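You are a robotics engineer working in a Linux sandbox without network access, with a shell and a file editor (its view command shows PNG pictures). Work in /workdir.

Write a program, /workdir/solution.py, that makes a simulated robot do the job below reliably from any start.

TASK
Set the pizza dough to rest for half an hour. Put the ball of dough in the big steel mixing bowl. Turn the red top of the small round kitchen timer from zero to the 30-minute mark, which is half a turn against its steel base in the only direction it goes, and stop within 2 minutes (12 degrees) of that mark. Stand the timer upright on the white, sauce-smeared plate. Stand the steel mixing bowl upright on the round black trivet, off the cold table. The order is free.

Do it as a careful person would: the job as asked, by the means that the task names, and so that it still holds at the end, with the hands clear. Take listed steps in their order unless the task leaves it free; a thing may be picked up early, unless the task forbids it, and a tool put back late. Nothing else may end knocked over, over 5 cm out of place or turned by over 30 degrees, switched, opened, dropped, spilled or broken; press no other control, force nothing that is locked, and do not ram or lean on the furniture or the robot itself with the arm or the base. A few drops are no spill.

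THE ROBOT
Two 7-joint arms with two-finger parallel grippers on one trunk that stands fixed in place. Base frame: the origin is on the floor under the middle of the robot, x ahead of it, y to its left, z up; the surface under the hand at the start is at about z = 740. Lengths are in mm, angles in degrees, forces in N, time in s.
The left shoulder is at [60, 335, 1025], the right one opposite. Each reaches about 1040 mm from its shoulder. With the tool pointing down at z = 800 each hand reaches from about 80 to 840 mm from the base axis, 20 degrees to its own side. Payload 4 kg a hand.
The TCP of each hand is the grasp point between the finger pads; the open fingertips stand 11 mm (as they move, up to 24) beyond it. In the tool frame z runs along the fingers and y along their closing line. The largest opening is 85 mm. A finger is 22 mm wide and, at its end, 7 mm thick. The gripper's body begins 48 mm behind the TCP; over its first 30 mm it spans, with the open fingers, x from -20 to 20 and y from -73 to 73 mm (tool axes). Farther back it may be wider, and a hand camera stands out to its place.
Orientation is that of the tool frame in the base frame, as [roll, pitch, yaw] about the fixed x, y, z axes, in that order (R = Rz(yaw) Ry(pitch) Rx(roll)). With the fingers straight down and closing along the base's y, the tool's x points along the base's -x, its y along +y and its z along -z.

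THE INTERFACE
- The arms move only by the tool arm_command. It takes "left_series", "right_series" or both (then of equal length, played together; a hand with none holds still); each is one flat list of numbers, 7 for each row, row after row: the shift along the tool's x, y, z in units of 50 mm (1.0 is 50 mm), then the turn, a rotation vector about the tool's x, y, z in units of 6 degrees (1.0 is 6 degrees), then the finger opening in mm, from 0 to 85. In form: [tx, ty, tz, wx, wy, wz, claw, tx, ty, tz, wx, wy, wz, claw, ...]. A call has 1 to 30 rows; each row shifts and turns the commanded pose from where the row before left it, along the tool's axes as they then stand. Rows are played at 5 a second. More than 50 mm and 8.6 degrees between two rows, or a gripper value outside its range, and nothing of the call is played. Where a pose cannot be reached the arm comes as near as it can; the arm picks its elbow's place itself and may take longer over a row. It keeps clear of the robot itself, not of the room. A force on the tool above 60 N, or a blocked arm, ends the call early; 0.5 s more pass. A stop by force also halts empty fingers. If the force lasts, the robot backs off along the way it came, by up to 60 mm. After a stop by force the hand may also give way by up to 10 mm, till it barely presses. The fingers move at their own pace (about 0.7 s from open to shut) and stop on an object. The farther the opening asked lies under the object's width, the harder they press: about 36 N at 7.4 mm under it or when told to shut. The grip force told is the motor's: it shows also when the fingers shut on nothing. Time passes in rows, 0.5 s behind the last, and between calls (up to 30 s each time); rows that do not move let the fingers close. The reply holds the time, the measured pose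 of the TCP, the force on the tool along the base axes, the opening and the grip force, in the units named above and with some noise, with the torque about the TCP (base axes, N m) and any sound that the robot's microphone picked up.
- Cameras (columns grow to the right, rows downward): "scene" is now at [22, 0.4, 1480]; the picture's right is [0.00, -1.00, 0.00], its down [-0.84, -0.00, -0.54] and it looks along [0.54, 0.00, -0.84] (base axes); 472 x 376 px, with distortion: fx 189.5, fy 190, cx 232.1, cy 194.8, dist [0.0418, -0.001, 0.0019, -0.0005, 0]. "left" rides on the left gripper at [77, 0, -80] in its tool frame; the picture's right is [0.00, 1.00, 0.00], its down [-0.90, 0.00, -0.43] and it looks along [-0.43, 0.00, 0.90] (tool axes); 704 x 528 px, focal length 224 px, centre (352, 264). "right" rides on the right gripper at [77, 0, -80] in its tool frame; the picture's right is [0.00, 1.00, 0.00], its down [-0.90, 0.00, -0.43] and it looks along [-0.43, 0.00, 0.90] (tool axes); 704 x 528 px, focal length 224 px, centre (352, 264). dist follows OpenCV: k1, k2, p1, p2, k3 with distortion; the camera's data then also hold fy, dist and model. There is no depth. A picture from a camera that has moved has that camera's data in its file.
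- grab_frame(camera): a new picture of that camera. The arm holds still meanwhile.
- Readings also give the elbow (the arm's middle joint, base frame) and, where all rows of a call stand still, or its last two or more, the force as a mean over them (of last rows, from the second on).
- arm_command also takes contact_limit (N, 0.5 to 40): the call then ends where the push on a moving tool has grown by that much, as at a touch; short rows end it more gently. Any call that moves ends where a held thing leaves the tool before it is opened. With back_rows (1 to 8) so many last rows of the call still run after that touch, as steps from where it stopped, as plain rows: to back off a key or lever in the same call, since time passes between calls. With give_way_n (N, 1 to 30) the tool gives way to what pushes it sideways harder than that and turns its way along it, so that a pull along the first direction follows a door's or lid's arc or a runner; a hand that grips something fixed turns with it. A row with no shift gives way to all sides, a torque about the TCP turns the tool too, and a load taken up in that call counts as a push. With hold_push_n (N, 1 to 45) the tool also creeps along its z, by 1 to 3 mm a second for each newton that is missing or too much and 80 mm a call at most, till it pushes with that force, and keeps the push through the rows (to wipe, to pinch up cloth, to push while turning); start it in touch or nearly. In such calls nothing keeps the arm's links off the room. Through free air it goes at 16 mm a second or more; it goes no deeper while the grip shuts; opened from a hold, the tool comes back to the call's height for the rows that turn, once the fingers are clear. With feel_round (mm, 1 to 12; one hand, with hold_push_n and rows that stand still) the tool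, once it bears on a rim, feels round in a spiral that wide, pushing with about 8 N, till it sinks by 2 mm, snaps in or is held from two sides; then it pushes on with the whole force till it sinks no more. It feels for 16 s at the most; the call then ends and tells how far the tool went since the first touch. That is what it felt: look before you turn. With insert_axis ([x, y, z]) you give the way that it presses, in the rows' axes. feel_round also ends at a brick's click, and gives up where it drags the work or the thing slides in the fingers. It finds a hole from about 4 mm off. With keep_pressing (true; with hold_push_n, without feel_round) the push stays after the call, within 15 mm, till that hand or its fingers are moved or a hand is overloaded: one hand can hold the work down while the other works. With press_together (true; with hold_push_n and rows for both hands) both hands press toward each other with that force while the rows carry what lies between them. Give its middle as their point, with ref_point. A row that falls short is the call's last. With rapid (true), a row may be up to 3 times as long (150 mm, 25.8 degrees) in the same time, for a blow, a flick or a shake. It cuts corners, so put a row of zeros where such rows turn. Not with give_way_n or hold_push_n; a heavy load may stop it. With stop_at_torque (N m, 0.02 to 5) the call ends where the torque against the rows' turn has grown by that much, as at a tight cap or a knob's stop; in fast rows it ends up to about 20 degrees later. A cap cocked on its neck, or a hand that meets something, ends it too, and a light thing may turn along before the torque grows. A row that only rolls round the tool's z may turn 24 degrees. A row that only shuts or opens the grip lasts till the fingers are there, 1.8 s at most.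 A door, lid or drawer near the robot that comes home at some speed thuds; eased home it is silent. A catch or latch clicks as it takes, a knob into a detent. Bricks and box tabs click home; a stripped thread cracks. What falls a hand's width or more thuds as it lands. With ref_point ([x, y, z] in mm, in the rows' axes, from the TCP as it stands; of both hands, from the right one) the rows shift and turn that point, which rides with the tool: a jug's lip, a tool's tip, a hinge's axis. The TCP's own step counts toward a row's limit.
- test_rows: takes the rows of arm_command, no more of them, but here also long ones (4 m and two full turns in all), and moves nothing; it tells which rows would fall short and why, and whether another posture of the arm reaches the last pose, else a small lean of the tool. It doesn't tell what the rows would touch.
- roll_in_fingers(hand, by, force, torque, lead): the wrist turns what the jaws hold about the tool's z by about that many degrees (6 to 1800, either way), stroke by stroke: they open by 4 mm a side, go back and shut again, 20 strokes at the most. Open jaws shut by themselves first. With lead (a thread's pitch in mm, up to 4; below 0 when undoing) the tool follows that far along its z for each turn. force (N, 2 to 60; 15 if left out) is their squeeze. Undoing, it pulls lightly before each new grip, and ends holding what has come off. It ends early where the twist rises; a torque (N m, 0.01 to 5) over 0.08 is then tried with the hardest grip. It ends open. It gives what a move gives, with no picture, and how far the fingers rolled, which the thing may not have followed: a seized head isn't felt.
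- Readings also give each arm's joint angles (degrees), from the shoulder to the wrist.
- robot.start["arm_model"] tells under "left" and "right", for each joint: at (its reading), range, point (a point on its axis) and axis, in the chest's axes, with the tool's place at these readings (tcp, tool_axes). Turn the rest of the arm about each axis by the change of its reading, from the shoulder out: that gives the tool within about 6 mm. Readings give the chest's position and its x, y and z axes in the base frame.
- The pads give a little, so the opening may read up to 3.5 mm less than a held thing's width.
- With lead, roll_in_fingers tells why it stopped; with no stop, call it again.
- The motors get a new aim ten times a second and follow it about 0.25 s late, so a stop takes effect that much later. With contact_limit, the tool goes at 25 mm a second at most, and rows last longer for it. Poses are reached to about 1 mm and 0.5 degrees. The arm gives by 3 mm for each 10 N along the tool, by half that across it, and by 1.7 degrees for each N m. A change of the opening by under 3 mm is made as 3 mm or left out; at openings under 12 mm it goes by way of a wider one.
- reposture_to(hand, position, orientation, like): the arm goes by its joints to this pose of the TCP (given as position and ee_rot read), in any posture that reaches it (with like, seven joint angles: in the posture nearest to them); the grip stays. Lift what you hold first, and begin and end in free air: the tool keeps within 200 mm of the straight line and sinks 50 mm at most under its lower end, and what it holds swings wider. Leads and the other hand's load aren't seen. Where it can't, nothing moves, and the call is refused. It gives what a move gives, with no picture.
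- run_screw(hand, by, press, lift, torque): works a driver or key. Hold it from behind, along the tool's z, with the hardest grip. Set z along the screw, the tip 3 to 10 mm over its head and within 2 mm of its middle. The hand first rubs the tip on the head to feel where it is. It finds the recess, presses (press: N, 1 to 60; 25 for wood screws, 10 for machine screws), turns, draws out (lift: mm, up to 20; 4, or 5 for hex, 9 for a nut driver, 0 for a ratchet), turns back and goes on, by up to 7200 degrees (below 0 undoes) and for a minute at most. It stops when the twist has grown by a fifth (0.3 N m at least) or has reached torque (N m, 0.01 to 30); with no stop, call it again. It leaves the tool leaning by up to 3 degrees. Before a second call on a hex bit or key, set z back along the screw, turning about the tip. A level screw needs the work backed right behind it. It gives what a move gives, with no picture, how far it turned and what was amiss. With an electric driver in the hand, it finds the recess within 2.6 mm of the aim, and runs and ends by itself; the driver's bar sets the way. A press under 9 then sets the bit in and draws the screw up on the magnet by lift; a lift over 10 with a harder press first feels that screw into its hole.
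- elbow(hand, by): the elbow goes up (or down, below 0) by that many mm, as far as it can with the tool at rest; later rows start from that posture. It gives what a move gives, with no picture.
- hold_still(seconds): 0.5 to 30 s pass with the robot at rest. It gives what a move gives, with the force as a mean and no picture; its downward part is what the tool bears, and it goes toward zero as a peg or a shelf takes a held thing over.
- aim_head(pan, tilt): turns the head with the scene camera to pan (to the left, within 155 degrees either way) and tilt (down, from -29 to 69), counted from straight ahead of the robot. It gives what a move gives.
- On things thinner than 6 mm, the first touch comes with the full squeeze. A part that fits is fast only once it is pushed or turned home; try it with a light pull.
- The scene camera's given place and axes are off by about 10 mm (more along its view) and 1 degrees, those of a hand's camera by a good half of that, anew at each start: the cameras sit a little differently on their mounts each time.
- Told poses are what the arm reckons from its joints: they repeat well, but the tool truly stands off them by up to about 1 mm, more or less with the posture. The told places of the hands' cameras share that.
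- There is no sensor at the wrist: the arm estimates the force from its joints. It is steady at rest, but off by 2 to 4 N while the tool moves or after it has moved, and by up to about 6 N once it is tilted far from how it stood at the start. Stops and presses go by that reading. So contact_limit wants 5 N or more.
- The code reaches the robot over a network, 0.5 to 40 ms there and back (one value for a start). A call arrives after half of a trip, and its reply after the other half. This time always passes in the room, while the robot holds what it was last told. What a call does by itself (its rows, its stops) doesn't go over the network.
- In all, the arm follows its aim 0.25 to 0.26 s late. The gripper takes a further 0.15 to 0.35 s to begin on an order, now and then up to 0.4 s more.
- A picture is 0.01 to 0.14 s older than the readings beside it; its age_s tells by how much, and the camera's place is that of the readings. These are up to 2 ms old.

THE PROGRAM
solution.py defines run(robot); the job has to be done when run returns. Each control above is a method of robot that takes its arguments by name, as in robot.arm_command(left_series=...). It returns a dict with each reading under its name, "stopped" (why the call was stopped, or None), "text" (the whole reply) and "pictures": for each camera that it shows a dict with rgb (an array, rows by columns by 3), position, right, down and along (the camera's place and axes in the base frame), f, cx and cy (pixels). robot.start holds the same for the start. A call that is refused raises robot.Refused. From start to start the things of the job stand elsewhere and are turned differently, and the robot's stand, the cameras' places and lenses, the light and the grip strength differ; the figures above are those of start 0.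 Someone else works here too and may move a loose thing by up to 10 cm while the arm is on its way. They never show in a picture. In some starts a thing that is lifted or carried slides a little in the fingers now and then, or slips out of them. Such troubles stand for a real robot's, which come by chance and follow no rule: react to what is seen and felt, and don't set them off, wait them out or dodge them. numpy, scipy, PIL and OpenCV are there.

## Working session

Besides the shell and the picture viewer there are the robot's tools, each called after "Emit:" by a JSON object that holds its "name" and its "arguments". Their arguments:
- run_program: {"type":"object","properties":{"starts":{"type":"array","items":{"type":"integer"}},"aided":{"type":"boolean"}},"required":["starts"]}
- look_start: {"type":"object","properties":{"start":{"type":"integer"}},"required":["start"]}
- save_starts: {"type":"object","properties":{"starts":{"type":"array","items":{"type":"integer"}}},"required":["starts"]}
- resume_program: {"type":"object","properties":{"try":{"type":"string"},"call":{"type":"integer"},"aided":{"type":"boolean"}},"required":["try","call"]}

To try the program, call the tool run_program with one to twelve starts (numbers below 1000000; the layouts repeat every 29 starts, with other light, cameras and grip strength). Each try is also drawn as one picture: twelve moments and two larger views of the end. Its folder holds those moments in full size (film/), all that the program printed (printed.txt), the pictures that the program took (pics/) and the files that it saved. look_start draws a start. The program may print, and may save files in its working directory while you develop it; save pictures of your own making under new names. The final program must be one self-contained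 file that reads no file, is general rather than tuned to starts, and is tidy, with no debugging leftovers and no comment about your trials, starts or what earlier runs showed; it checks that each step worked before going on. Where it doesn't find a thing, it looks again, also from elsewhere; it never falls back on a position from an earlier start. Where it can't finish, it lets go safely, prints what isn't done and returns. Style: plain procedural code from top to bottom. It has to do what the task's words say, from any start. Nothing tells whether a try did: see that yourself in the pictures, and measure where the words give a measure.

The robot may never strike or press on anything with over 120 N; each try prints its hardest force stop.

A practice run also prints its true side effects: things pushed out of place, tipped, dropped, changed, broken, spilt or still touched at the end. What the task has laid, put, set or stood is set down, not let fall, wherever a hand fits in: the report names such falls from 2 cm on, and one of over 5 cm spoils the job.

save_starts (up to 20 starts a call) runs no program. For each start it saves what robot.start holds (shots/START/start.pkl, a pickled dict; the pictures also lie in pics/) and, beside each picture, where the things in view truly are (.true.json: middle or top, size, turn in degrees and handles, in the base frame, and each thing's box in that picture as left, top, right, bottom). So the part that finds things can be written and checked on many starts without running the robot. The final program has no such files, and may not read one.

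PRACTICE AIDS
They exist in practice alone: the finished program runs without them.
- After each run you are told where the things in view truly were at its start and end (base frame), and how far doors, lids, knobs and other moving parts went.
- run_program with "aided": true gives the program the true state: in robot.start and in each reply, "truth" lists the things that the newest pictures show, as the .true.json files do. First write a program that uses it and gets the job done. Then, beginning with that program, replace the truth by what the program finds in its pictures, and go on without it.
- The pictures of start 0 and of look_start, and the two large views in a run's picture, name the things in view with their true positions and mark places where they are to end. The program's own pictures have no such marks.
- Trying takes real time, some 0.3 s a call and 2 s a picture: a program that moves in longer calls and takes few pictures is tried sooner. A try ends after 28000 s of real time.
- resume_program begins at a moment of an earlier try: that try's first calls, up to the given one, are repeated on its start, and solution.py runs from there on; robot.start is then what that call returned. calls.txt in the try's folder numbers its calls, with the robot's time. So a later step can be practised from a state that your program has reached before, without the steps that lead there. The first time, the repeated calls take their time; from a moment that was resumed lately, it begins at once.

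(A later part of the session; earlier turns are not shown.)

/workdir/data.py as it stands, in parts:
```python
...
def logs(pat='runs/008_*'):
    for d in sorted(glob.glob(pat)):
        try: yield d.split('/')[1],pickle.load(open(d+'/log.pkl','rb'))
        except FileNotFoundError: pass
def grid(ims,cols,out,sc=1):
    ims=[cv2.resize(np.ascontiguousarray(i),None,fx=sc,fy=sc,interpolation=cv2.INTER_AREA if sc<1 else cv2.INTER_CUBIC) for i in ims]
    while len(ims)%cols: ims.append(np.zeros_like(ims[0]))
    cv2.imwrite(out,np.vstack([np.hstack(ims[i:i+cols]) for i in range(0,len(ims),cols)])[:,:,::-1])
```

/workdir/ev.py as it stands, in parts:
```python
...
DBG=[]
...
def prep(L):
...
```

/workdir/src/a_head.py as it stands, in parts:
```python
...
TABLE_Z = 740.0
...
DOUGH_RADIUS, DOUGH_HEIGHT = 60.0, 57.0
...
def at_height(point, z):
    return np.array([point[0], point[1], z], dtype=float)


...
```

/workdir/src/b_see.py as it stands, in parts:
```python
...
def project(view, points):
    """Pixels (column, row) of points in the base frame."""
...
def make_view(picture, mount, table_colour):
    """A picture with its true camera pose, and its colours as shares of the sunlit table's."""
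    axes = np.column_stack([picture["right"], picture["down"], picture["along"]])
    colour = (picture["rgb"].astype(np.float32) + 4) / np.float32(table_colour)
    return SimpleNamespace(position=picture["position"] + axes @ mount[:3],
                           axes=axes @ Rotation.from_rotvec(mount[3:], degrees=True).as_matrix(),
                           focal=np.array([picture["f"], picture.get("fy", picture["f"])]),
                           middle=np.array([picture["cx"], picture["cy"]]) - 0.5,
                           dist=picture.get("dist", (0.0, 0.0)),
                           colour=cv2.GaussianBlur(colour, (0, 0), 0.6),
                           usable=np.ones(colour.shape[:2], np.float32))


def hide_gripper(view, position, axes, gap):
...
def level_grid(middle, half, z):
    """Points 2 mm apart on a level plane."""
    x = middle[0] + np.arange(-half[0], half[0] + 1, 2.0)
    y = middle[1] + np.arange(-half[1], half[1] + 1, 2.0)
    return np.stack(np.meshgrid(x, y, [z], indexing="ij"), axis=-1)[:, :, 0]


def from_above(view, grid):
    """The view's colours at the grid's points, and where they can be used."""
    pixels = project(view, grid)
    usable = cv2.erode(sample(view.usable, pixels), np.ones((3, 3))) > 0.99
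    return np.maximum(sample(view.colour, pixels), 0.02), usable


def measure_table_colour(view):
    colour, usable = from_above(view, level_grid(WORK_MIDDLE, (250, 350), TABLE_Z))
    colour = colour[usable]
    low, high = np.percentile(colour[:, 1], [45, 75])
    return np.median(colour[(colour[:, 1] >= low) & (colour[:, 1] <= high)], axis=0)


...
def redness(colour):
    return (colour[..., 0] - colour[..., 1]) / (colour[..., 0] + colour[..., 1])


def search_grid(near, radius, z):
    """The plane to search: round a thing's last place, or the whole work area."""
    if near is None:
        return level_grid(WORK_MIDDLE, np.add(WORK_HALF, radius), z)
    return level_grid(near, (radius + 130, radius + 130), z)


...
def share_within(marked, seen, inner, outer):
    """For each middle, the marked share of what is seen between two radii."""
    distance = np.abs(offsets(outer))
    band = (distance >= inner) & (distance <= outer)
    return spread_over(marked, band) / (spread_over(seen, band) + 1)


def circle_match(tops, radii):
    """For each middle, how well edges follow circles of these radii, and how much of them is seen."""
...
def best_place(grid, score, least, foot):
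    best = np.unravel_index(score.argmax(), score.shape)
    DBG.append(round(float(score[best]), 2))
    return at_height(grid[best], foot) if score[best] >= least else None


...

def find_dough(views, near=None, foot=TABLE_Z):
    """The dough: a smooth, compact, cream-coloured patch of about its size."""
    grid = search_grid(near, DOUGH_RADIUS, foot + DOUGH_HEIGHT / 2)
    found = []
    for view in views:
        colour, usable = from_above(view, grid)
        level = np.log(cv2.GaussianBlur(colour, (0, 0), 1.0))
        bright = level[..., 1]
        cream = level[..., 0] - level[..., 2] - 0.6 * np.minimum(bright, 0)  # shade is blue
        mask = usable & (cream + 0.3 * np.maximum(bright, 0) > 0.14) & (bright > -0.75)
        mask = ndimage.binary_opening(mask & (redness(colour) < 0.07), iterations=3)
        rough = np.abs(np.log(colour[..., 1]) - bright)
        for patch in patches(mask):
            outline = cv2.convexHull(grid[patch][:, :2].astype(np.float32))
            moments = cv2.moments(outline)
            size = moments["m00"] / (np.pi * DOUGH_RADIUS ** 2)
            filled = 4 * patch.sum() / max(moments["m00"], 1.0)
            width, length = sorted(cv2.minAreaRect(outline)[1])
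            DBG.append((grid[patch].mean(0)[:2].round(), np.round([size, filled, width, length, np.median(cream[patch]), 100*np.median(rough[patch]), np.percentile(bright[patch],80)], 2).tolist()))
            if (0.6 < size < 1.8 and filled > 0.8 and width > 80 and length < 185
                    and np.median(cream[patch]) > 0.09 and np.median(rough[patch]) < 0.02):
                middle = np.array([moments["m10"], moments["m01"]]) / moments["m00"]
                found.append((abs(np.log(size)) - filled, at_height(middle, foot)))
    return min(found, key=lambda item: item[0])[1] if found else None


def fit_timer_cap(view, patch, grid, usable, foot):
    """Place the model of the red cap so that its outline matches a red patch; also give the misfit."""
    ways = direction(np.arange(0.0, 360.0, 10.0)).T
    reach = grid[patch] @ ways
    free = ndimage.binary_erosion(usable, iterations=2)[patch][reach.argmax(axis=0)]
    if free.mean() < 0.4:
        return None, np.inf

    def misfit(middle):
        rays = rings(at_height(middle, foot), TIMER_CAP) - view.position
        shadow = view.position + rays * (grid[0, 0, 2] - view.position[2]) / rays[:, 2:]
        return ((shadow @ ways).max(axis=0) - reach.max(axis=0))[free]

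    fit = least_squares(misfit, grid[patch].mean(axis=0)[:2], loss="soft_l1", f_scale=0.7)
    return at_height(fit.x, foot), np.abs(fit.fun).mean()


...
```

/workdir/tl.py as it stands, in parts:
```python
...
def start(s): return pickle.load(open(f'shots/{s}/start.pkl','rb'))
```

```bash
cd /workdir && cat lib0.py kin.py && cat ev.py data.py tl.py mont.py
```

```text
import numpy as np, cv2, time, pickle
from scipy.spatial.transform import Rotation as Rot
np.set_printoptions(precision=1, suppress=True, linewidth=160)
S = {}
def unit(v):
    v = np.asarray(v, float); return v / np.linalg.norm(v)
def note(r, sync=()):
    S['r'] = r
    extra=[l for l in r['text'].split('\n') if not l.startswith(('left_','right_','chest','head','clock','left joints','right joints'))]
    if extra: print('   >>',extra)
    for h in sync: S['cmd'][h]=pose(h)
    return r
def pose(h):
    r = S['r']
    return np.array(r[h + '_position'], float), Rot.from_euler('xyz', r[h + '_ee_rot'], degrees=True).as_matrix()
def tool(heading, tilt, spin=0.0):
    """Fingers lean by tilt from straight down toward heading; spin 0 puts the camera on the far (upper) side."""
    return (Rot.from_euler('z', heading, degrees=True) * Rot.from_euler('y', -tilt, degrees=True)
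            * Rot.from_euler('x', 180, degrees=True) * Rot.from_euler('z', spin, degrees=True)).as_matrix()
def begin(robot):
    S['robot'] = robot; S['cmd']={}; note(robot.start,('left','right')); S['model']=robot.start.get('arm_model')
    S['gap'] = {h: (85.0 if robot.start[h+'_grasp_force']<3 and robot.start[h+'_finger_gap']>83 else (0.0 if robot.start[h+'_grasp_force']>3 else robot.start[h+'_finger_gap'])) for h in ('left','right')}
def rows_for(p0, R0, p1, R1, n, gap):
    out = []
    w = Rot.from_matrix(R0.T @ R1).as_rotvec()
    R = R0
    for i in range(n):
        out += list(R.T @ (p1 - p0) / n / 50) + list(np.degrees(w) / n / 6) + [gap]
        R = R @ Rot.from_rotvec(w / n).as_matrix()
    return [float(x) for x in out]
def move(step=45, turn=8, **kw):
    tg = {h: kw.pop(h) for h in ('left', 'right') if h in kw}
    n = 1
    for h, (p, R) in tg.items():
        p0, R0 = S['cmd'][h]
        if R is None: R = R0
        tg[h] = (np.array(p, float), R)
        n = max(n, int(np.ceil(np.linalg.norm(p - p0) / step)), int(np.ceil(np.degrees(Rot.from_matrix(R0.T @ R).magnitude()) / turn)))
    ser = {h: rows_for(*S['cmd'][h], p, R, n, S['gap'][h]) for h, (p, R) in tg.items()}
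    for i in range(0, n, 30):
        r = note(S['robot'].arm_command(**{h + '_series': s[i * 7:(i + 30) * 7] for h, s in ser.items()}, **kw))
        if r['stopped'] or 'commanded pose' in r['text']: break
    for h in tg: S['cmd'][h]=pose(h) if (r['stopped'] or 'commanded pose' in r['text']) else tg[h]
    for h,(p,R) in tg.items():
        q,Q=pose(h)
        print('move',h,'t',r['clock'],'at',q,'err',q-p,round(np.degrees(Rot.from_matrix(Q.T@R).magnitude()),1),'F',r[h+'_ft_force'],'T',r[h+'_wrist_torque'],'gap',r[h+'_finger_gap'],r[h+'_grasp_force'],'J',r[h+'_joint angles'])
    return r
def grip(h, gap, n=1, **kw):
    S['gap'][h] = float(gap)
    r = note(S['robot'].arm_command(**{h + '_series': [0, 0, 0, 0, 0, 0, float(gap)] * n}, **kw))
    print('grip',h,gap,'t',r['clock'],'at',r[h+'_position'],'F',r[h+'_ft_force'],'T',r[h+'_wrist_torque'],'gap',r[h+'_finger_gap'],r[h+'_grasp_force'],'stop',r['stopped'])
    return r
def snap(c):
    r = S['robot'].grab_frame(camera=c)
    if 'truth' in r: S['truth']={**S.get('truth',{}), **tr(r)}
    return r['pictures'][c]
def tr(r):
    t=r['truth']
    if isinstance(t,dict): t=t['things']
    return {x['name']:x for x in t}

def tt(*names):
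    T=tr(S['r'])
    for n in names:
        if n in T: print('   T',{k:v for k,v in T[n].items() if k in ('name','centre','yaw','tilt','now','foot_top_z','top_z')})
def rotm(a, t):
    K = np.array([[0, -a[2], a[1]], [a[2], 0, -a[0]], [-a[1], a[0], 0]])
    return np.eye(3) + np.sin(t) * K + (1 - np.cos(t)) * K @ K
def fk(h, q):
    m = S['model'][h]
    R, t = np.eye(3), np.array([0, 0, 1024.8])
    pts, axs = [], []
    for a, p, d in zip(m['axis'], m['point'], np.radians(np.subtract(q, m['at']))):
        a, p = unit(a), np.array(p)
        pts.append(R @ p + t); axs.append(R @ a)
        Q = rotm(a, d)
        R, t = R @ Q, R @ (p - Q @ p) + t
    return R @ m['tcp'] + t, R @ np.array(m['tool_axes']).T, np.array(pts), np.array(axs)
def ik(h, p, R, q0, it=60, pull=0.0):
    q = np.array(q0, float); lim = np.array(S['model'][h]['range']) + [3, -3]
    for i in range(it):
        p0, R0, pts, axs = fk(h, q)
        e = np.r_[(p - p0) / 300, Rot.from_matrix(R @ R0.T).as_rotvec()]
        if np.linalg.norm(e) < 1e-3: break
        J = np.vstack([np.cross(axs, p0 - pts).T / 300, axs.T])
        dq = J.T @ np.linalg.solve(J @ J.T + 1e-3 * np.eye(6), e)
        stuck=((q<=lim[:,0])&(dq<0))|((q>=lim[:,1])&(dq>0))
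        if stuck.any():
            J=J*~stuck; dq = J.T @ np.linalg.solve(J @ J.T + 1e-3 * np.eye(6), e)
        dq = np.degrees(dq); dq *= min(1, 20 / np.abs(dq).max())
        q = np.clip(q + dq, lim[:, 0], lim[:, 1])
    return q, np.linalg.norm(e)
SH={'left':np.array([60,335,1025.]),'right':np.array([60,-335,1025.])}
def hd(h,p): return np.degrees(np.arctan2(p[1]-SH[h][1],p[0]-SH[h][0]))
def planar(h,p,R):
    sg=1 if h=='left' else -1
    w=np.array(p)-R[:,2]*310
    return ik(h,np.array(p,float),R,[-sg*hd(h,w),30,0,90,0,50,0])
def repo(h,p,R,like=None):
    if like is None: like=planar(h,p,R)[0]
    r=note(S['robot'].reposture_to(hand=h,position=[float(x) for x in p],orientation=[float(x) for x in Rot.from_matrix(R).as_euler('xyz',degrees=True)],like=[float(x) for x in like]),(h,))
    print('repo',h,r['clock'],r[h+'_position'],r[h+'_joint angles'],like,r['stopped'])
    return r
def still(h,s=0.5):
    r=note(S['robot'].hold_still(seconds=s)); print('still',r['clock'],r[h+'_position'],r[h+'_ee_rot'],{k:v for k,v in r.items() if h in k and ('force' in k or 'torque' in k or 'gap' in k)}); return r
from data import *
import time,sys
np.set_printoptions(precision=1, suppress=True, linewidth=200)
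DBG=[]
exec(open('src/a_head.py').read()+open('src/b_see.py').read())
def prep(L):
    mt={};tc={}
    for c in ('left','right','scene'):
        mt[c]=fit_camera_mount([e['pic'] for e in L if e['cam']==c and e['tag'] in ('start','survey')]) if c!='scene' else np.zeros(6)
        e=[e for e in L if e['cam']==c and e['tag']=='survey'][0]
        v=make_view(e['pic'],mt[c],np.ones(3))
        if c!='scene': hide_gripper(v,*e['pose'],85)
        tc[c]=measure_table_colour(v)
    for e in L:
        c=e['cam']; e['view']=make_view(e['pic'],mt[c],tc[c])
        if c!='scene': hide_gripper(e['view'],*e['pose'],61 if e['tag'] in('held','carry') else 85)
    return mt,tc
N={'bowl':'steel mixing bowl','plate':'side plate','trivet':'trivet','dough':'dough ball','timer':'kitchen timer'}
if __name__=='__main__':
  for n,L in logs():
    if n.endswith('12'): continue
    t=time.time(); mt,tc=prep(L); print(n,mt['right'],tc['right'],round(time.time()-t,1))
    for k in sys.argv[1:]:
        out=[]
        for e in L:
            if e['tag']=='survey' or e['tag'].startswith(k) or (k,e['tag']) in (('plate','carry'),('timer','held'),('timer','scan')):
                T=e['truth'][N[k]]; c=np.array(T['centre']); foot=T.get('foot_top_z',[740])[0]
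                DBG.clear(); v=e['view']; u=v.usable.copy()
                if k!='bowl': hide_bowl(v,at_height(e['truth'][N['bowl']]['centre'],740))
                p=globals()['find_'+k]([v],None if e['tag']=='survey' else c+[31,17,0],foot); v.usable=u
                d=DBG
                if k=='timer' and p is not None: d=[x[1] for x in DBG if x[0] is not None and apart(x[0],p)<1]
                if k=='dough' and p is not None: d=''
                out.append(f"{e['tag'][:2]}{e['cam'][0]} {None if p is None else (p-c)[:2]} {' '.join(map(str,d))}")
        print('  ',k,' | '.join(out))
import pickle,glob,numpy as np,cv2
def logs(pat='runs/008_*'):
    for d in sorted(glob.glob(pat)):
        try: yield d.split('/')[1],pickle.load(open(d+'/log.pkl','rb'))
        except FileNotFoundError: pass
def grid(ims,cols,out,sc=1):
    ims=[cv2.resize(np.ascontiguousarray(i),None,fx=sc,fy=sc,interpolation=cv2.INTER_AREA if sc<1 else cv2.INTER_CUBIC) for i in ims]
    while len(ims)%cols: ims.append(np.zeros_like(ims[0]))
    cv2.imwrite(out,np.vstack([np.hstack(ims[i:i+cols]) for i in range(0,len(ims),cols)])[:,:,::-1])
import json,pickle,glob
def truth(s):
    t={}
    for c in ('scene','left','right'):
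        for th in json.load(open(f'shots/{s}/pics/000_{c}.true.json'))['things']:
            t.setdefault(th['name'],th)
    return t
def start(s): return pickle.load(open(f'shots/{s}/start.pkl','rb'))
import sys,cv2,numpy as np
# usage: mont.py out cols scale file[:x0,y0,x1,y1] ...
out,cols,sc=sys.argv[1],int(sys.argv[2]),float(sys.argv[3])
ims=[]
for a in sys.argv[4:]:
    f,*c=a.split(':'); im=cv2.imread(f)
    if c:
        x0,y0,x1,y1=map(int,c[0].split(',')); im=im[y0:y1,x0:x1]
    im=cv2.resize(im,None,fx=sc,fy=sc,interpolation=cv2.INTER_CUBIC if sc>1 else cv2.INTER_AREA)
    if ims and im.shape!=ims[0].shape: 
        s=min(ims[0].shape[0]/im.shape[0],ims[0].shape[1]/im.shape[1]); im=cv2.resize(im,None,fx=s,fy=s,interpolation=cv2.INTER_CUBIC)
        b=np.zeros_like(ims[0]); im=im[:b.shape[0],:b.shape[1]]; b[:im.shape[0],:im.shape[1]]=im; im=b
    p=f.split('/'); cv2.putText(im,(p[1] +' ' if len(p)>2 else '')+p[-1][:-4],(3,13),0,0.45,(0,255,255),1)
    ims.append(im)
while len(ims)%cols: ims.append(np.zeros_like(ims[0]))
cv2.imwrite(out,np.vstack([np.hstack(ims[i:i+cols]) for i in range(0,len(ims),cols)]))
```

```bash
cd /workdir && cat e5.py e6.py e7.py; ls runs; nproc
```

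```text
def rimpose(c,z,az,side,lean,tau,r=121):
    rad=np.array([np.cos(np.radians(az)),np.sin(np.radians(az)),0])
    H=az-side*90
    R=Rot.from_euler('z',H,degrees=True).as_matrix()@Rot.from_euler('x',-side*tau,degrees=True).as_matrix()@tool(0,lean)
    return np.array([c[0],c[1],z])+r*rad,R
def run(robot):
    begin(robot)
    move(left=([480,300,1080],tool(-90,0)),right=([480,-300,1080],tool(90,0))); snap('left'); snap('right')
    move(left=([480,280,1080],tool(0,30)),right=([480,-280,1080],tool(0,30))); snap('left'); snap('right'); snap('scene')
    t=np.array(S['truth']['kitchen timer']['centre']); pl=np.array(S['truth']['side plate']['centre'])
    move(right=([t[0],t[1],860],tool(40,0))); snap('right')
    t=np.array(S['truth']['kitchen timer']['centre'])
    move(right=([t[0],t[1],830],None))
    move(right=([t[0],t[1],785],None),contact_limit=8)
    grip('right',0)
    move(right=([t[0],t[1],820],None),step=15)
    snap('right');pl=np.array(S['truth']['side plate']['centre'])
    move(right=([pl[0],pl[1],820],None),step=25)
    move(right=([pl[0],pl[1],785],None),contact_limit=6); tt('kitchen timer')
    for k in range(4):
        move(right=(S['cmd']['right'][0]-[0,0,1.5],None))
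    still('right',2)
    move(right=(S['cmd']['right'][0]+[0,0,6],None))
    grip('right',85); tt('kitchen timer')
    t=np.array(tr(S['r'])['kitchen timer']['centre']); p=np.array([t[0],t[1],t[2]+39])
    move(right=(p+[0,0,25],tool(100,0)))
    move(right=(p,None))
    grip('right',0); snap('right'); tt('dial','kitchen timer')
    grip('right',0,5,hold_push_n=18)
    move(right=(p,tool(10,0)),turn=6,hold_push_n=18); tt('dial','kitchen timer')
    move(right=(p,tool(-80,0)),turn=6,hold_push_n=18); tt('dial','kitchen timer','side plate'); snap('right')
    still('right',1)
    grip('right',85); tt('dial','kitchen timer')
    still('right',2)
    move(right=(p+[0,0,45],None))
    S['cmd']['right']=pose('right')
    move(right=([520,-280,1000],tool(0,25)))
    snap('left')
    b=np.array(S['truth']['steel mixing bowl']['centre'])
    S['gap']={'left':60,'right':60}
    def both(c,z,back=0,**kw):
        tg={}
        for h,s in (('left',1),('right',-1)):
            g,R=rimpose(c,z,90*s,s,40,22); tg[h]=(g-R[:,2]*back,R)
        move(**tg,**kw); tt('steel mixing bowl')
    both(b,940); snap('left'); snap('right'); b=np.array(S['truth']['steel mixing bowl']['centre'])
    both(b,852,70)
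    both(b,852,contact_limit=8)
    S['gap']={'left':0,'right':0}
    both(b,852)
    both(b,852+70,step=10); snap('left'); snap('right'); snap('scene')
    v=np.array(S['truth']['trivet']['centre'])
    both(v,852+70,step=20); snap('left'); snap('right'); snap('scene')
    both(v,852+10,contact_limit=6)
    S['gap']={'left':60,'right':60}
    both(v,852+18)
    both(v,852+18,70)
LOG=[]
def shot(c,tag):
    p=snap(c); LOG.append(dict(tag=tag,cam=c,pic=p,truth=dict(S['truth']),pose=pose(c) if c!='scene' else None)); return p
def dial():
    T=tr(S['r']); return T['dial']['now'],T['kitchen timer']['yaw']
def trial(p,H,by,speed,f,tag):
    a=dial()
    move(right=(p,tool(H-by,0)),turn=speed,hold_push_n=f); b=dial()
    print('RES',tag,'by',by,'speed',speed,'f',round(f,1),'F',S['r']['right_ft_force'],'dial',round(b[0]-a[0],1),'z',round(S['r']['right_position'][2]-p[2],1),'grip',S['r']['right_grasp_force'])
    return H-by
def run(robot):
    begin(robot); S['truth']=tr(robot.start)
    for c in ('left','right'): LOG.append(dict(tag='start',cam=c,pic=robot.start['pictures'][c],truth=dict(S['truth']),pose=pose(c)))
    C=lambda n: np.array(S['truth'][n]['centre'])
    move(left=([500,300,1060],tool(-90,0)),right=([500,-300,1060],tool(90,0))); shot('left','mid'); shot('right','mid')
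    move(left=([480,260,1080],tool(0,30)),right=([480,-260,1080],tool(0,30))); shot('left','survey'); shot('right','survey'); shot('scene','survey')
    b=C('steel mixing bowl'); v=C('trivet')
    move(left=([b[0]-110,b[1],980],tool(0,30)),right=([v[0]-90,v[1],900],tool(0,30))); shot('left','bowl'); shot('right','trivet')
    d=C('dough ball'); R=tool(hd('left',d),36); pl=C('side plate')
    move(left=(d-R[:,2]*120,R),right=([pl[0]-60,pl[1],900],tool(0,25))); shot('left','dough'); shot('right','plate')
    move(left=([500,330,1050],tool(0,30)))
    t=C('kitchen timer')
    move(right=([t[0],t[1],860],tool(40,0))); shot('right','timer')
    t=C('kitchen timer')
    move(right=([t[0],t[1],835],None)); shot('right','timer')
    t=C('kitchen timer'); p=np.array([t[0],t[1],796])
    move(right=([t[0],t[1],835],None))
    move(right=(p,None),contact_limit=8)
    grip('right',0)
    grip('right',0,5,hold_push_n=18)
    H=trial(p,40,30,2,18,'table')
    H=trial(p,H,30,6,18,'table')
    move(right=([t[0],t[1],845],None),step=15); S['cmd']['right']=pose('right')
    move(right=([pl[0],pl[1],832],None),step=25)
    shot('right','carry');pl=C('side plate')
    move(right=([pl[0],pl[1],832],None),step=25)
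    move(right=([pl[0],pl[1],790],None),contact_limit=6); tt('kitchen timer')
    grip('right',85)
    t=np.array(tr(S['r'])['kitchen timer']['centre']); p=np.array([t[0],t[1],t[2]+39])
    for H in (-120,-60,0,60,120,170):
        move(right=(p,tool(H,0))); shot('right','scan')
    move(right=(p,tool(100,0)))
    grip('right',0); shot('right','held')
    grip('right',0,5,hold_push_n=18)
    H=trial(p,100,30,1,18,'plate')
    H=trial(p,H,30,2,18,'plate')
    H=trial(p,H,30,6,18,'plate')
    f=0.75*S['r']['right_grasp_force']
    grip('right',0,5,hold_push_n=f)
    H=trial(p,H,30,3,f,'plate')
    grip('right',85)
    move(right=(p+[0,0,60],None)); S['cmd']['right']=pose('right')
    shot('right','timer2')
    move(right=([480,-260,1080],tool(0,30))); shot('right','survey2')
    pickle.dump(LOG,open('log.pkl','wb'))
    print('.'*3000)
def dial():
    T=tr(S['r']); return T['dial']['now'],T['kitchen timer']['yaw']
def run(robot):
    begin(robot); S['truth']=tr(robot.start)
    C=lambda n: np.array(S['truth'][n]['centre'])
    repo('left',[520,400,1080],tool(0,25))
    repo('right',[520,-330,1080],tool(0,25))
    t=C('kitchen timer')
    move(right=([t[0],t[1],860],tool(40,0))); still('right',3); snap('right')
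    for z,gap,f,speed in ((796,0,18,6),(801,0,18,6),(798,58,18,6),(798,0,18,12),(798,0,18,16),(799,0,-0.7,6),(799,0,-0.85,12)):
        t=np.array(tr(S['r'])['kitchen timer']['centre']); p=np.array([t[0],t[1],z])
        move(right=([t[0],t[1],835],tool(70,0)))
        move(right=(p,None),step=15)
        grip('right',gap); g=S['r']['right_grasp_force']; z0=S['r']['right_position'][2]
        if f<0: f=-f*g
        a=dial()
        grip('right',gap,5,hold_push_n=f)
        move(right=(p,tool(22,0)),turn=speed+.01,hold_push_n=f); b=dial(); r=S['r']
        grip('right',85); c=dial()
        print('RES z',z0,'gap',gap,r['right_finger_gap'],'grip',g,'f',round(f,1),'speed',speed,'F',r['right_ft_force'],'dial of 48:',round(b[0]-a[0],1),round(c[0]-a[0],1),'base',b[1]-a[1],'sank',round(z0-r['right_position'][2],1))
        move(right=(p+[0,0,60],None)); S['cmd']['right']=pose('right')
    print(' '*3000)
003_start0
004_start0
005_start0
006_start2
007_start26
008_start1
008_start12
008_start16
008_start24
008_start27
008_start5
008_start7
008_start9
009_start16
009_start24
009_start27
2
```

View /workdir/start0/pics/000_scene.png

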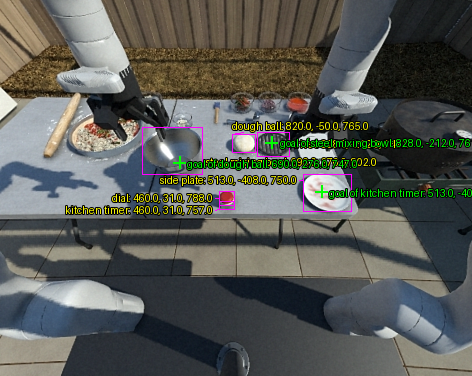

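```bash
cd /workdir && cat > v1.py <<'E'
from ev import *
ims=[]
for n,L in logs():
    if n.endswith('12'): continue
    mt,tc=prep(L)
    for e in L:
        if e['tag'] in('survey','dough'):
            c=np.array(e['truth']['dough ball']['centre'])
            g=level_grid(c,(130,130),768); col,u=from_above(e['view'],g)
            ims.append(np.clip(col[::-1,::-1]*170,0,255).astype(np.uint8))
grid(ims,8,'pics/a.png',1.5)
E
python v1.py
```

```text
(no output)
```

View /workdir/pics/a.png

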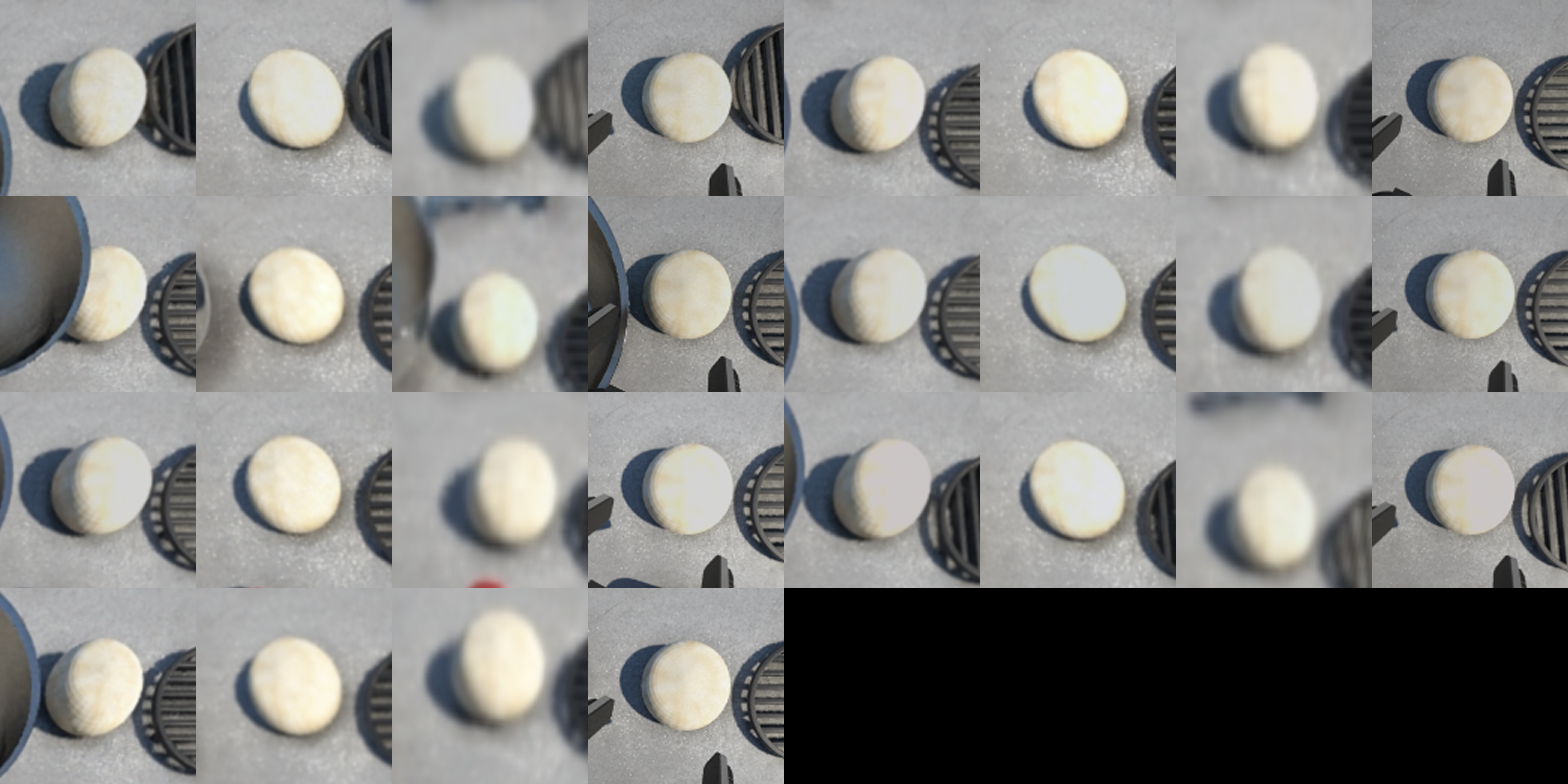

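```bash
cd /workdir && cat > v1.py <<'E'
from ev import *
import pickle
P={}
for n,L in logs():
    if n.endswith('12'): continue
    mt,tc=prep(L); P[n]=L
    for e in L:
        if e['tag'] in('survey','dough'):
            c=np.array(e['truth']['dough ball']['centre'])
            px=project(e['view'],at_height(c+[0,-20,0],790)).astype(int)
            r=e['pic']['rgb']
            print(n,e['tag'],e['cam'],tc[e['cam']],r[px[1]-2:px[1]+3,px[0]-2:px[0]+3].reshape(-1,3).mean(0),r.reshape(-1,3).max(0))
E
python v1.py
```

```text
008_start1 survey left [183.3 182.8 173.9] [228.7 229.4 209.2] [255 241 235]
008_start1 survey right [196.7 195.1 189.2] [254.2 252.2 230.9] [255 255 255]
008_start1 survey scene [202.4 201.7 198.7] [253.8 253.6 240.8] [255 255 255]
008_start1 dough left [183.3 182.8 173.9] [225.1 223.  198. ] [232 233 226]
008_start16 survey left [195.7 198.5 198.1] [254.8 254.8 241. ] [255 255 255]
008_start16 survey right [186.1 185.3 181.6] [254.8 254.8 227.1] [255 255 255]
008_start16 survey scene [185.1 187.9 188.3] [254.6 254.7 239.2] [255 255 255]
008_start16 dough left [195.7 198.5 198.1] [247.6 241.5 216.4] [255 255 255]
008_start24 survey left [189.8 189.5 189. ] [254.  253.5 233.4] [255 255 255]
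008_start24 survey right [164.7 154.1 149.1] [236.1 214.9 185.1] [250 232 228]
008_start24 survey scene [190.9 184.7 182.2] [228.1 220.6 203.5] [255 255 255]
008_start24 dough left [189.8 189.5 189. ] [236.1 229.5 205.6] [255 255 255]
008_start27 survey left [208.4 204.5 203.7] [254.6 251.9 241.8] [255 255 254]
008_start27 survey right [214.3 211.1 210.2] [254.2 254.5 254. ] [255 255 255]
008_start27 survey scene [207.4 205.4 203.3] [254.6 254.6 246.6] [255 255 255]
008_start27 dough left [208.4 204.5 203.7] [254.9 253.2 229.4] [255 255 255]
008_start5 survey left [206.7 207.  207.6] [254.8 254.7 254.9] [255 255 255]
008_start5 survey right [172.5 174.1 169.2] [243.7 240.2 208.8] [255 255 255]
008_start5 survey scene [169.9 172.1 175.7] [228.7 225.  209.9] [255 255 255]
008_start5 dough left [206.7 207.  207.6] [254.8 254.5 254.6] [255 255 255]
008_start7 survey left [215.8 221.5 221.3] [254.1 254.4 254.2] [255 255 255]
008_start7 survey right [198.2 196.7 194.6] [254.3 254.2 241.8] [255 255 255]
008_start7 survey scene [188.2 183.1 175.8] [217.3 208.8 192. ] [255 255 255]
008_start7 dough left [215.8 221.5 221.3] [254.1 254.4 254.4] [255 255 255]
008_start9 survey left [169.8 168.1 169.4] [243.4 233.4 212.2] [255 255 255]
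008_start9 survey right [170.4 177.2 183.2] [245.7 246.4 228.5] [255 255 255]
008_start9 survey scene [171.2 169.9 173.4] [246.4 236.5 218.4] [255 252 254]
008_start9 dough left [169.8 168.1 169.4] [234.6 224.4 204.4] [255 251 253]
```

```bash
cd /workdir && cat > v1.py <<'E'
from ev import *
import tl
out=[]
for s in range(40):
    st=tl.start(s); row=[]
    for c in ('left','right','scene'):
        v=make_view(st['pictures'][c],np.zeros(6),np.ones(3))
        if c!='scene': hide_gripper(v,np.array(st[c+'_position']),Rotation.from_euler('xyz',st[c+'_ee_rot'],degrees=True).as_matrix(),85)
        row.append(measure_table_colour(v).max())
    out.append(row)
print(np.sort(np.array(out),axis=0).T)
E
python v1.py
```

```text
[[147.8 152.1 153.1 155.5 159.3 159.3 160.7 164.7 167.9 168.1 169.  170.6 173.1 175.6 175.7 177.  177.2 177.5 180.7 182.8 183.7 187.7 188.7 189.3 189.3 190.1 193.4 194.4 194.7 195.9 196.8 197.2
  198.9 208.  209.1 211.9 211.9 212.9 218.2 229.8]
 [160.  162.5 168.6 170.2 170.2 171.9 175.2 176.2 177.5 180.3 184.1 184.2 184.6 185.3 187.4 187.6 188.  188.2 188.5 188.8 189.3 190.3 191.3 192.9 193.3 194.3 196.5 199.5 203.1 204.5 205.8 206.5
  209.5 209.8 210.7 212.5 214.2 220.4 239.2 243.2]
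 [166.2 166.5 170.8 171.4 172.6 173.2 173.5 176.2 176.8 176.8 177.4 178.4 179.  181.4 182.4 184.7 185.7 186.5 187.  187.3 188.8 188.9 189.9 190.5 191.8 193.2 193.9 194.8 194.9 195.  195.2 195.2
  198.  199.5 200.8 201.8 205.5 205.8 213.3 231.2]]
```

```bash
cd /workdir && python - <<'E'
s=open('src/b_see.py').read()
a=s.index('def find_dough'); b=s.index('def fit_timer_cap')
s=s[:a]+'''def dough_marks(views, grid):
    """For each of the grid's points, in how many views it looks like dough, and in how many it is seen."""
    doughy, seen = 0, 0
    for view in views:
        colour, usable = from_above(view, grid)
        colour = cv2.GaussianBlur(colour, (0, 0), 1.0)
        level = np.log(colour)
        cream = level[..., 0] - level[..., 2] - 0.5 * np.minimum(level[..., 1], 0)  # shade is blue
        glaring = colour[..., 1] > 0.985 * view.white[1]
        doughy = doughy + (usable & (glaring | (cream > 0.09)) & (level[..., 1] > -0.9) & (redness(colour) < 0.07))
        seen = seen + usable
    return doughy, seen


def find_dough(views, near=None, foot=TABLE_Z):
    """The dough: a cream-coloured patch of its size with nothing of that colour round it."""
    grid = search_grid(near, DOUGH_RADIUS, foot + DOUGH_HEIGHT / 2)
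    doughy, seen = dough_marks(views, grid)
    inside = share_within(doughy, seen + 0.1, 0, DOUGH_RADIUS)
    outside = share_within(doughy + 0.05, seen + 0.05, DOUGH_RADIUS, DOUGH_RADIUS + 35)
    return best_place(grid, inside - outside, 0.5, foot)


'''+s[b:]
s=s.replace('''                           usable=np.ones(''','''                           white=259 / np.float32(table_colour),
                           usable=np.ones(''')
open('src/b_see.py','w').write(s)
e=open('ev.py').read().replace("                if k=='dough' and p is not None: d=''\n","")
open('ev.py','w').write(e)
E
python ev.py dough; ls runs/005_start0/pics runs/006_start2/pics runs/004_start0/pics
```

```text
008_start1 [ 1.5 -0.9  5.   0.4 -0.   0.1] [196.7 195.1 189.2] 0.6
   dough sul [-454. -244.] 0.5 | sur [-22. -14.] 0.58 | sus [230. 530.] 0.71 | dol None 0.46
008_start16 [2.4 5.  2.3 0.4 0.6 1. ] [186.1 185.3 181.6] 0.4
   dough sul [240. 538.] 0.8 | sur [-456.  330.] 0.61 | sus [240. 534.] 0.63 | dol [-3. -1.] 0.6
008_start24 [-2.9  4.8  4.6  0.2  0.2  0.5] [164.7 154.1 149.1] 0.4
   dough sul [260. 532.] 0.8 | sur [-448.  314.] 0.59 | sus [ 148. -590.] 0.51 | dol None 0.47
008_start27 [ 6.2  5.5 23.7  0.3 -0.4 -0.2] [214.3 211.1 210.2] 0.4
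   dough sul [264. 536.] 0.81 | sur [-488.  -42.] 0.66 | sus [244. 520.] 0.7 | dol [-3.  3.] 0.61
008_start5 [-0.   1.3  0.4  0.3 -0.5 -0.3] [172.5 174.1 169.2] 0.4
   dough sul [266. 542.] 0.7 | sur [278. 526.] 0.65 | sus [-134.  214.] 0.53 | dol [1. 1.] 0.68
008_start7 [ 1.1 -2.9 -0.6  0.7 -0.5  0.2] [198.2 196.7 194.6] 0.5
   dough sul [240. 540.] 0.59 | sur [0. 6.] 0.59 | sus [204. 518.] 0.65 | dol [-1.  3.] 0.64
008_start9 [ -1.5  -6.7 -13.3   0.4  -0.4   0. ] [170.4 177.2 183.2] 0.4
   dough sul [240. 558.] 0.57 | sur [0. 2.] 0.59 | sus [18. -4.] 0.52 | dol [1. 1.] 0.66
runs/004_start0/pics:
000_left.json
000_left.png
000_right.json
000_right.png
000_scene.json
000_scene.png
005_right.json
005_right.png
006_left.json
006_left.png
007_scene.json
007_scene.png
011_right.json
011_right.png
014_left.json
014_left.png
017_left.json
017_left.png
019_left.json
019_left.png
026_left.json
026_left.png
027_right.json
027_right.png
033_left.json
033_left.png
034_right.json
034_right.png
038_left.json
038_left.png
039_right.json
039_right.png

runs/005_start0/pics:
035_right.json
035_right.png
044_right.json
044_right.png
045_scene.json
045_scene.png
046_left.json
046_left.png
052_left.json
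052_left.png
054_left.json
054_left.png

runs/006_start2/pics:
000_left.json
000_left.png
000_right.json
000_right.png
000_scene.json
000_scene.png
005_scene.json
005_scene.png
007_right.json
007_right.png
011_right.json
011_right.png
016_right.json
016_right.png
021_right.json
021_right.png
026_right.json
026_right.png
041_right.json
041_right.png
048_left.json
048_left.png
052_left.json
052_left.png
057_left.json
057_left.png
060_left.json
060_left.png
061_right.json
061_right.png
```

```bash
cd /workdir && cat > v1.py <<'E'
from ev import *
ims=[]
for n,L in logs():
    if n[-2:] not in ('t1','24','t7'): continue
    mt,tc=prep(L)
    for e in L:
        if e['tag'] in('survey',) and e['cam']!='scene':
            g=search_grid(None,60,768); col,u=from_above(e['view'],g)
            d,s=dough_marks([e['view']],g)
            im=np.clip(col*170,0,255).astype(np.uint8); im[d>0,1]=255; im[d>0,2]//=2
            ims.append(im[::-1,::-1])
grid(ims,2,'pics/a.png',1.2)
E
python v1.py; python mont.py pics/b.png 3 0.75 runs/005_start0/pics/046_left.png runs/005_start0/pics/052_left.png runs/005_start0/pics/054_left.png runs/004_start0/pics/019_left.png runs/004_start0/pics/026_left.png runs/004_start0/pics/033_left.png
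```

```text
(no output)
```

View /workdir/pics/a.png

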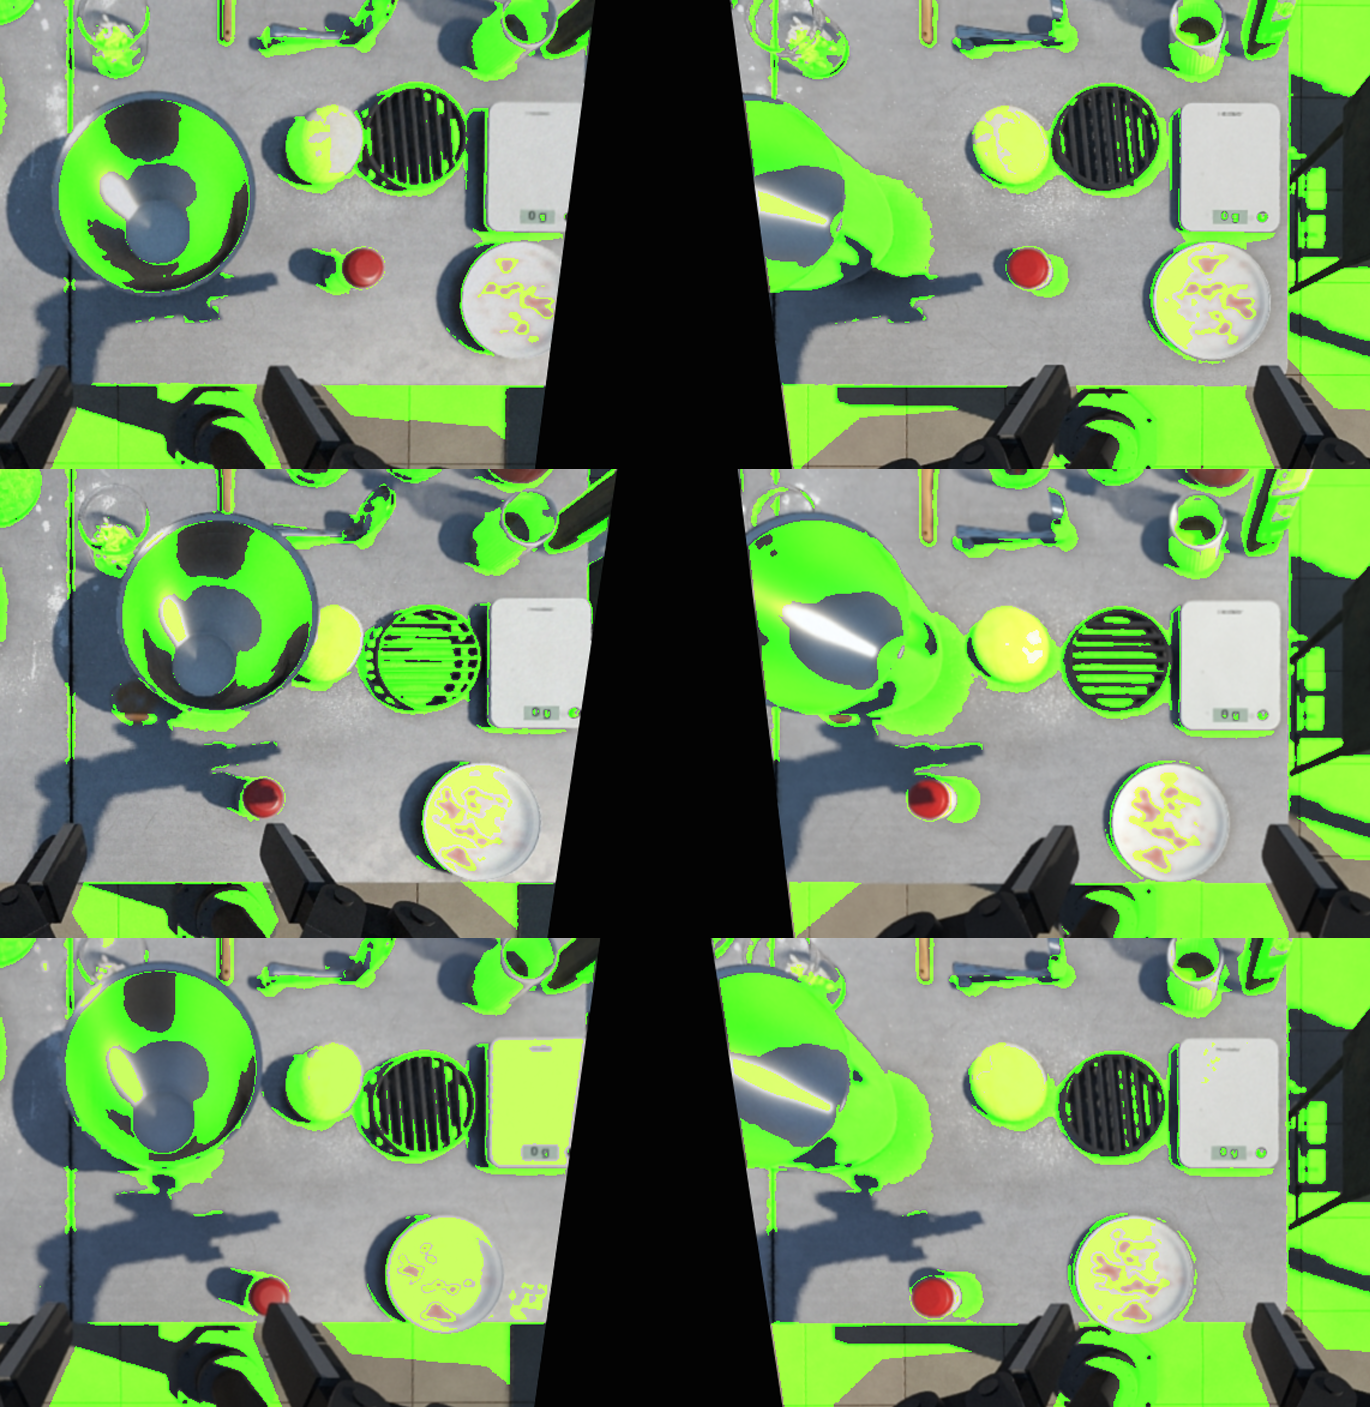

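View /workdir/pics/b.png

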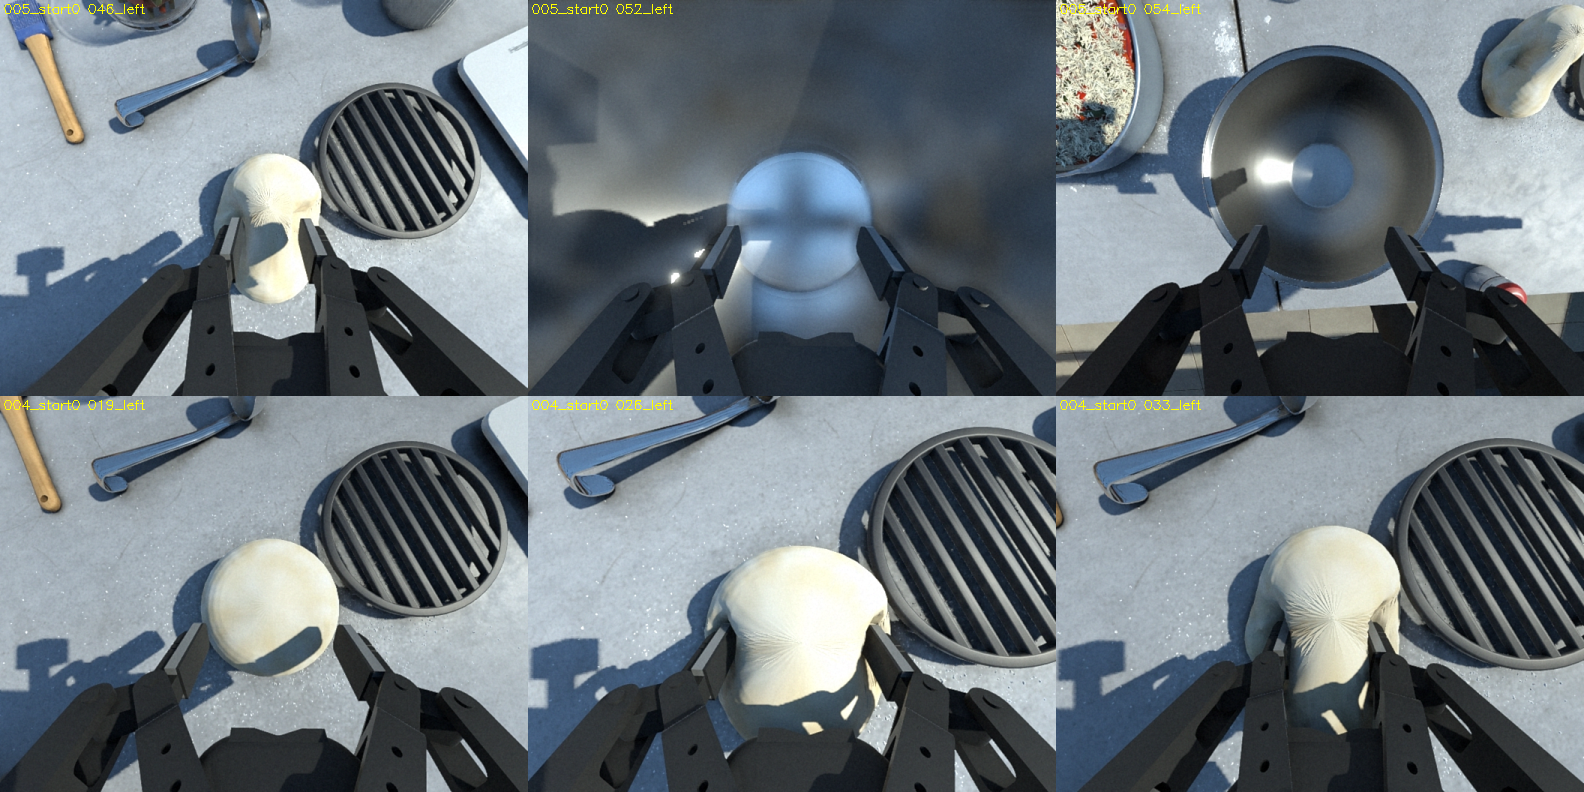

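```bash
cd /workdir && python - <<'E'
s=open('src/b_see.py').read()
a=s.index('def dough_marks'); b=s.index('def fit_timer_cap')
s=s[:a]+'''def dough_marks(views, grid):
    """For each of the grid's points, in how many views it looks like dough, and in how many it is seen."""
    doughy, seen = 0.0, 0.0
    for view in views:
        colour, usable = from_above(view, grid)
        colour = cv2.GaussianBlur(colour, (0, 0), 0.7)
        bright, cream = np.log(colour[..., 1]), np.log(colour[..., 0] / colour[..., 2])
        sunlit = ((cream + bright > 0.2) & (bright > -0.1)) | (colour[..., 1] > 0.985 * view.white[1])
        shaded = (cream - 0.4 * bright > 0.08) & (bright > -0.8)  # shade is blue
        doughy = doughy + usable * (redness(colour) < 0.06) * np.maximum(sunlit, 0.5 * shaded)
        seen = seen + usable
    return doughy, seen


def find_dough(views, near=None, foot=TABLE_Z):
    """The dough: a cream-coloured patch of its size with nothing of that colour round it."""
    grid = search_grid(near, DOUGH_RADIUS, foot + DOUGH_HEIGHT / 2)
    doughy, seen = dough_marks(views, grid)
    inside = share_within(doughy + 0.1, seen + 0.2, 0, DOUGH_RADIUS)
    outside = share_within(doughy + 0.1, seen + 0.2, DOUGH_RADIUS, DOUGH_RADIUS + 30)
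    outline = circle_match([from_above(view, grid) for view in views], (DOUGH_RADIUS - 2, DOUGH_RADIUS + 2))
    return best_place(grid, inside - outside + 0.5 * outline, 0.5, foot)


'''+s[b:]
s=s.replace("    DBG.append(round(float(score[best]), 2))\n","    DBG.append((round(float(score[best]), 2), round(float(score[np.linalg.norm(grid - grid[best], axis=2) > 80].max()), 2)))\n")
open('src/b_see.py','w').write(s)
E
python ev.py dough
```

```text
008_start1 [ 1.5 -0.9  5.   0.4 -0.   0.1] [196.7 195.1 189.2] 0.6
   dough sul [ 4. -4.] (0.78, 0.52) | sur [ 0. -2.] (0.93, 0.48) | sus [-14.  -4.] (0.78, 0.55) | dol [ 1. -1.] (0.93, 0.27)
008_start16 [2.4 5.  2.3 0.4 0.6 1. ] [186.1 185.3 181.6] 0.5
   dough sul [-6.  4.] (0.83, 0.6) | sur [ 0. -2.] (0.94, 0.46) | sus [ 2. -2.] (0.83, 0.5) | dol [-3.  1.] (0.86, 0.42)
008_start24 [-2.9  4.8  4.6  0.2  0.2  0.5] [164.7 154.1 149.1] 0.4
   dough sul [ 4. -4.] (0.82, 0.6) | sur [-2. -4.] (0.93, 0.48) | sus [-38.  -8.] (0.88, 0.5) | dol [-1. -3.] (0.84, 0.44)
008_start27 [ 6.2  5.5 23.7  0.3 -0.4 -0.2] [214.3 211.1 210.2] 0.4
   dough sul [-2.  4.] (0.83, 0.63) | sur [-2. -2.] (0.91, 0.46) | sus [-10.  -4.] (0.82, 0.54) | dol [-1. -1.] (0.93, 0.43)
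008_start5 [-0.   1.3  0.4  0.3 -0.5 -0.3] [172.5 174.1 169.2] 0.4
   dough sul [ 4. -4.] (0.74, 0.54) | sur [8. 0.] (0.98, 0.53) | sus [  2. -36.] (0.85, 0.48) | dol [ 1. -3.] (0.98, 0.47)
008_start7 [ 1.1 -2.9 -0.6  0.7 -0.5  0.2] [198.2 196.7 194.6] 0.5
   dough sul [0. 0.] (0.77, 0.52) | sur [2. 2.] (0.93, 0.49) | sus [-36.   0.] (0.83, 0.58) | dol [-1. -1.] (0.93, 0.37)
008_start9 [ -1.5  -6.7 -13.3   0.4  -0.4   0. ] [170.4 177.2 183.2] 0.5
   dough sul [0. 0.] (0.76, 0.5) | sur [ 0. -2.] (1.0, 0.46) | sus [ 32. -18.] (0.84, 0.53) | dol [-1. -1.] (0.97, 0.45)
```

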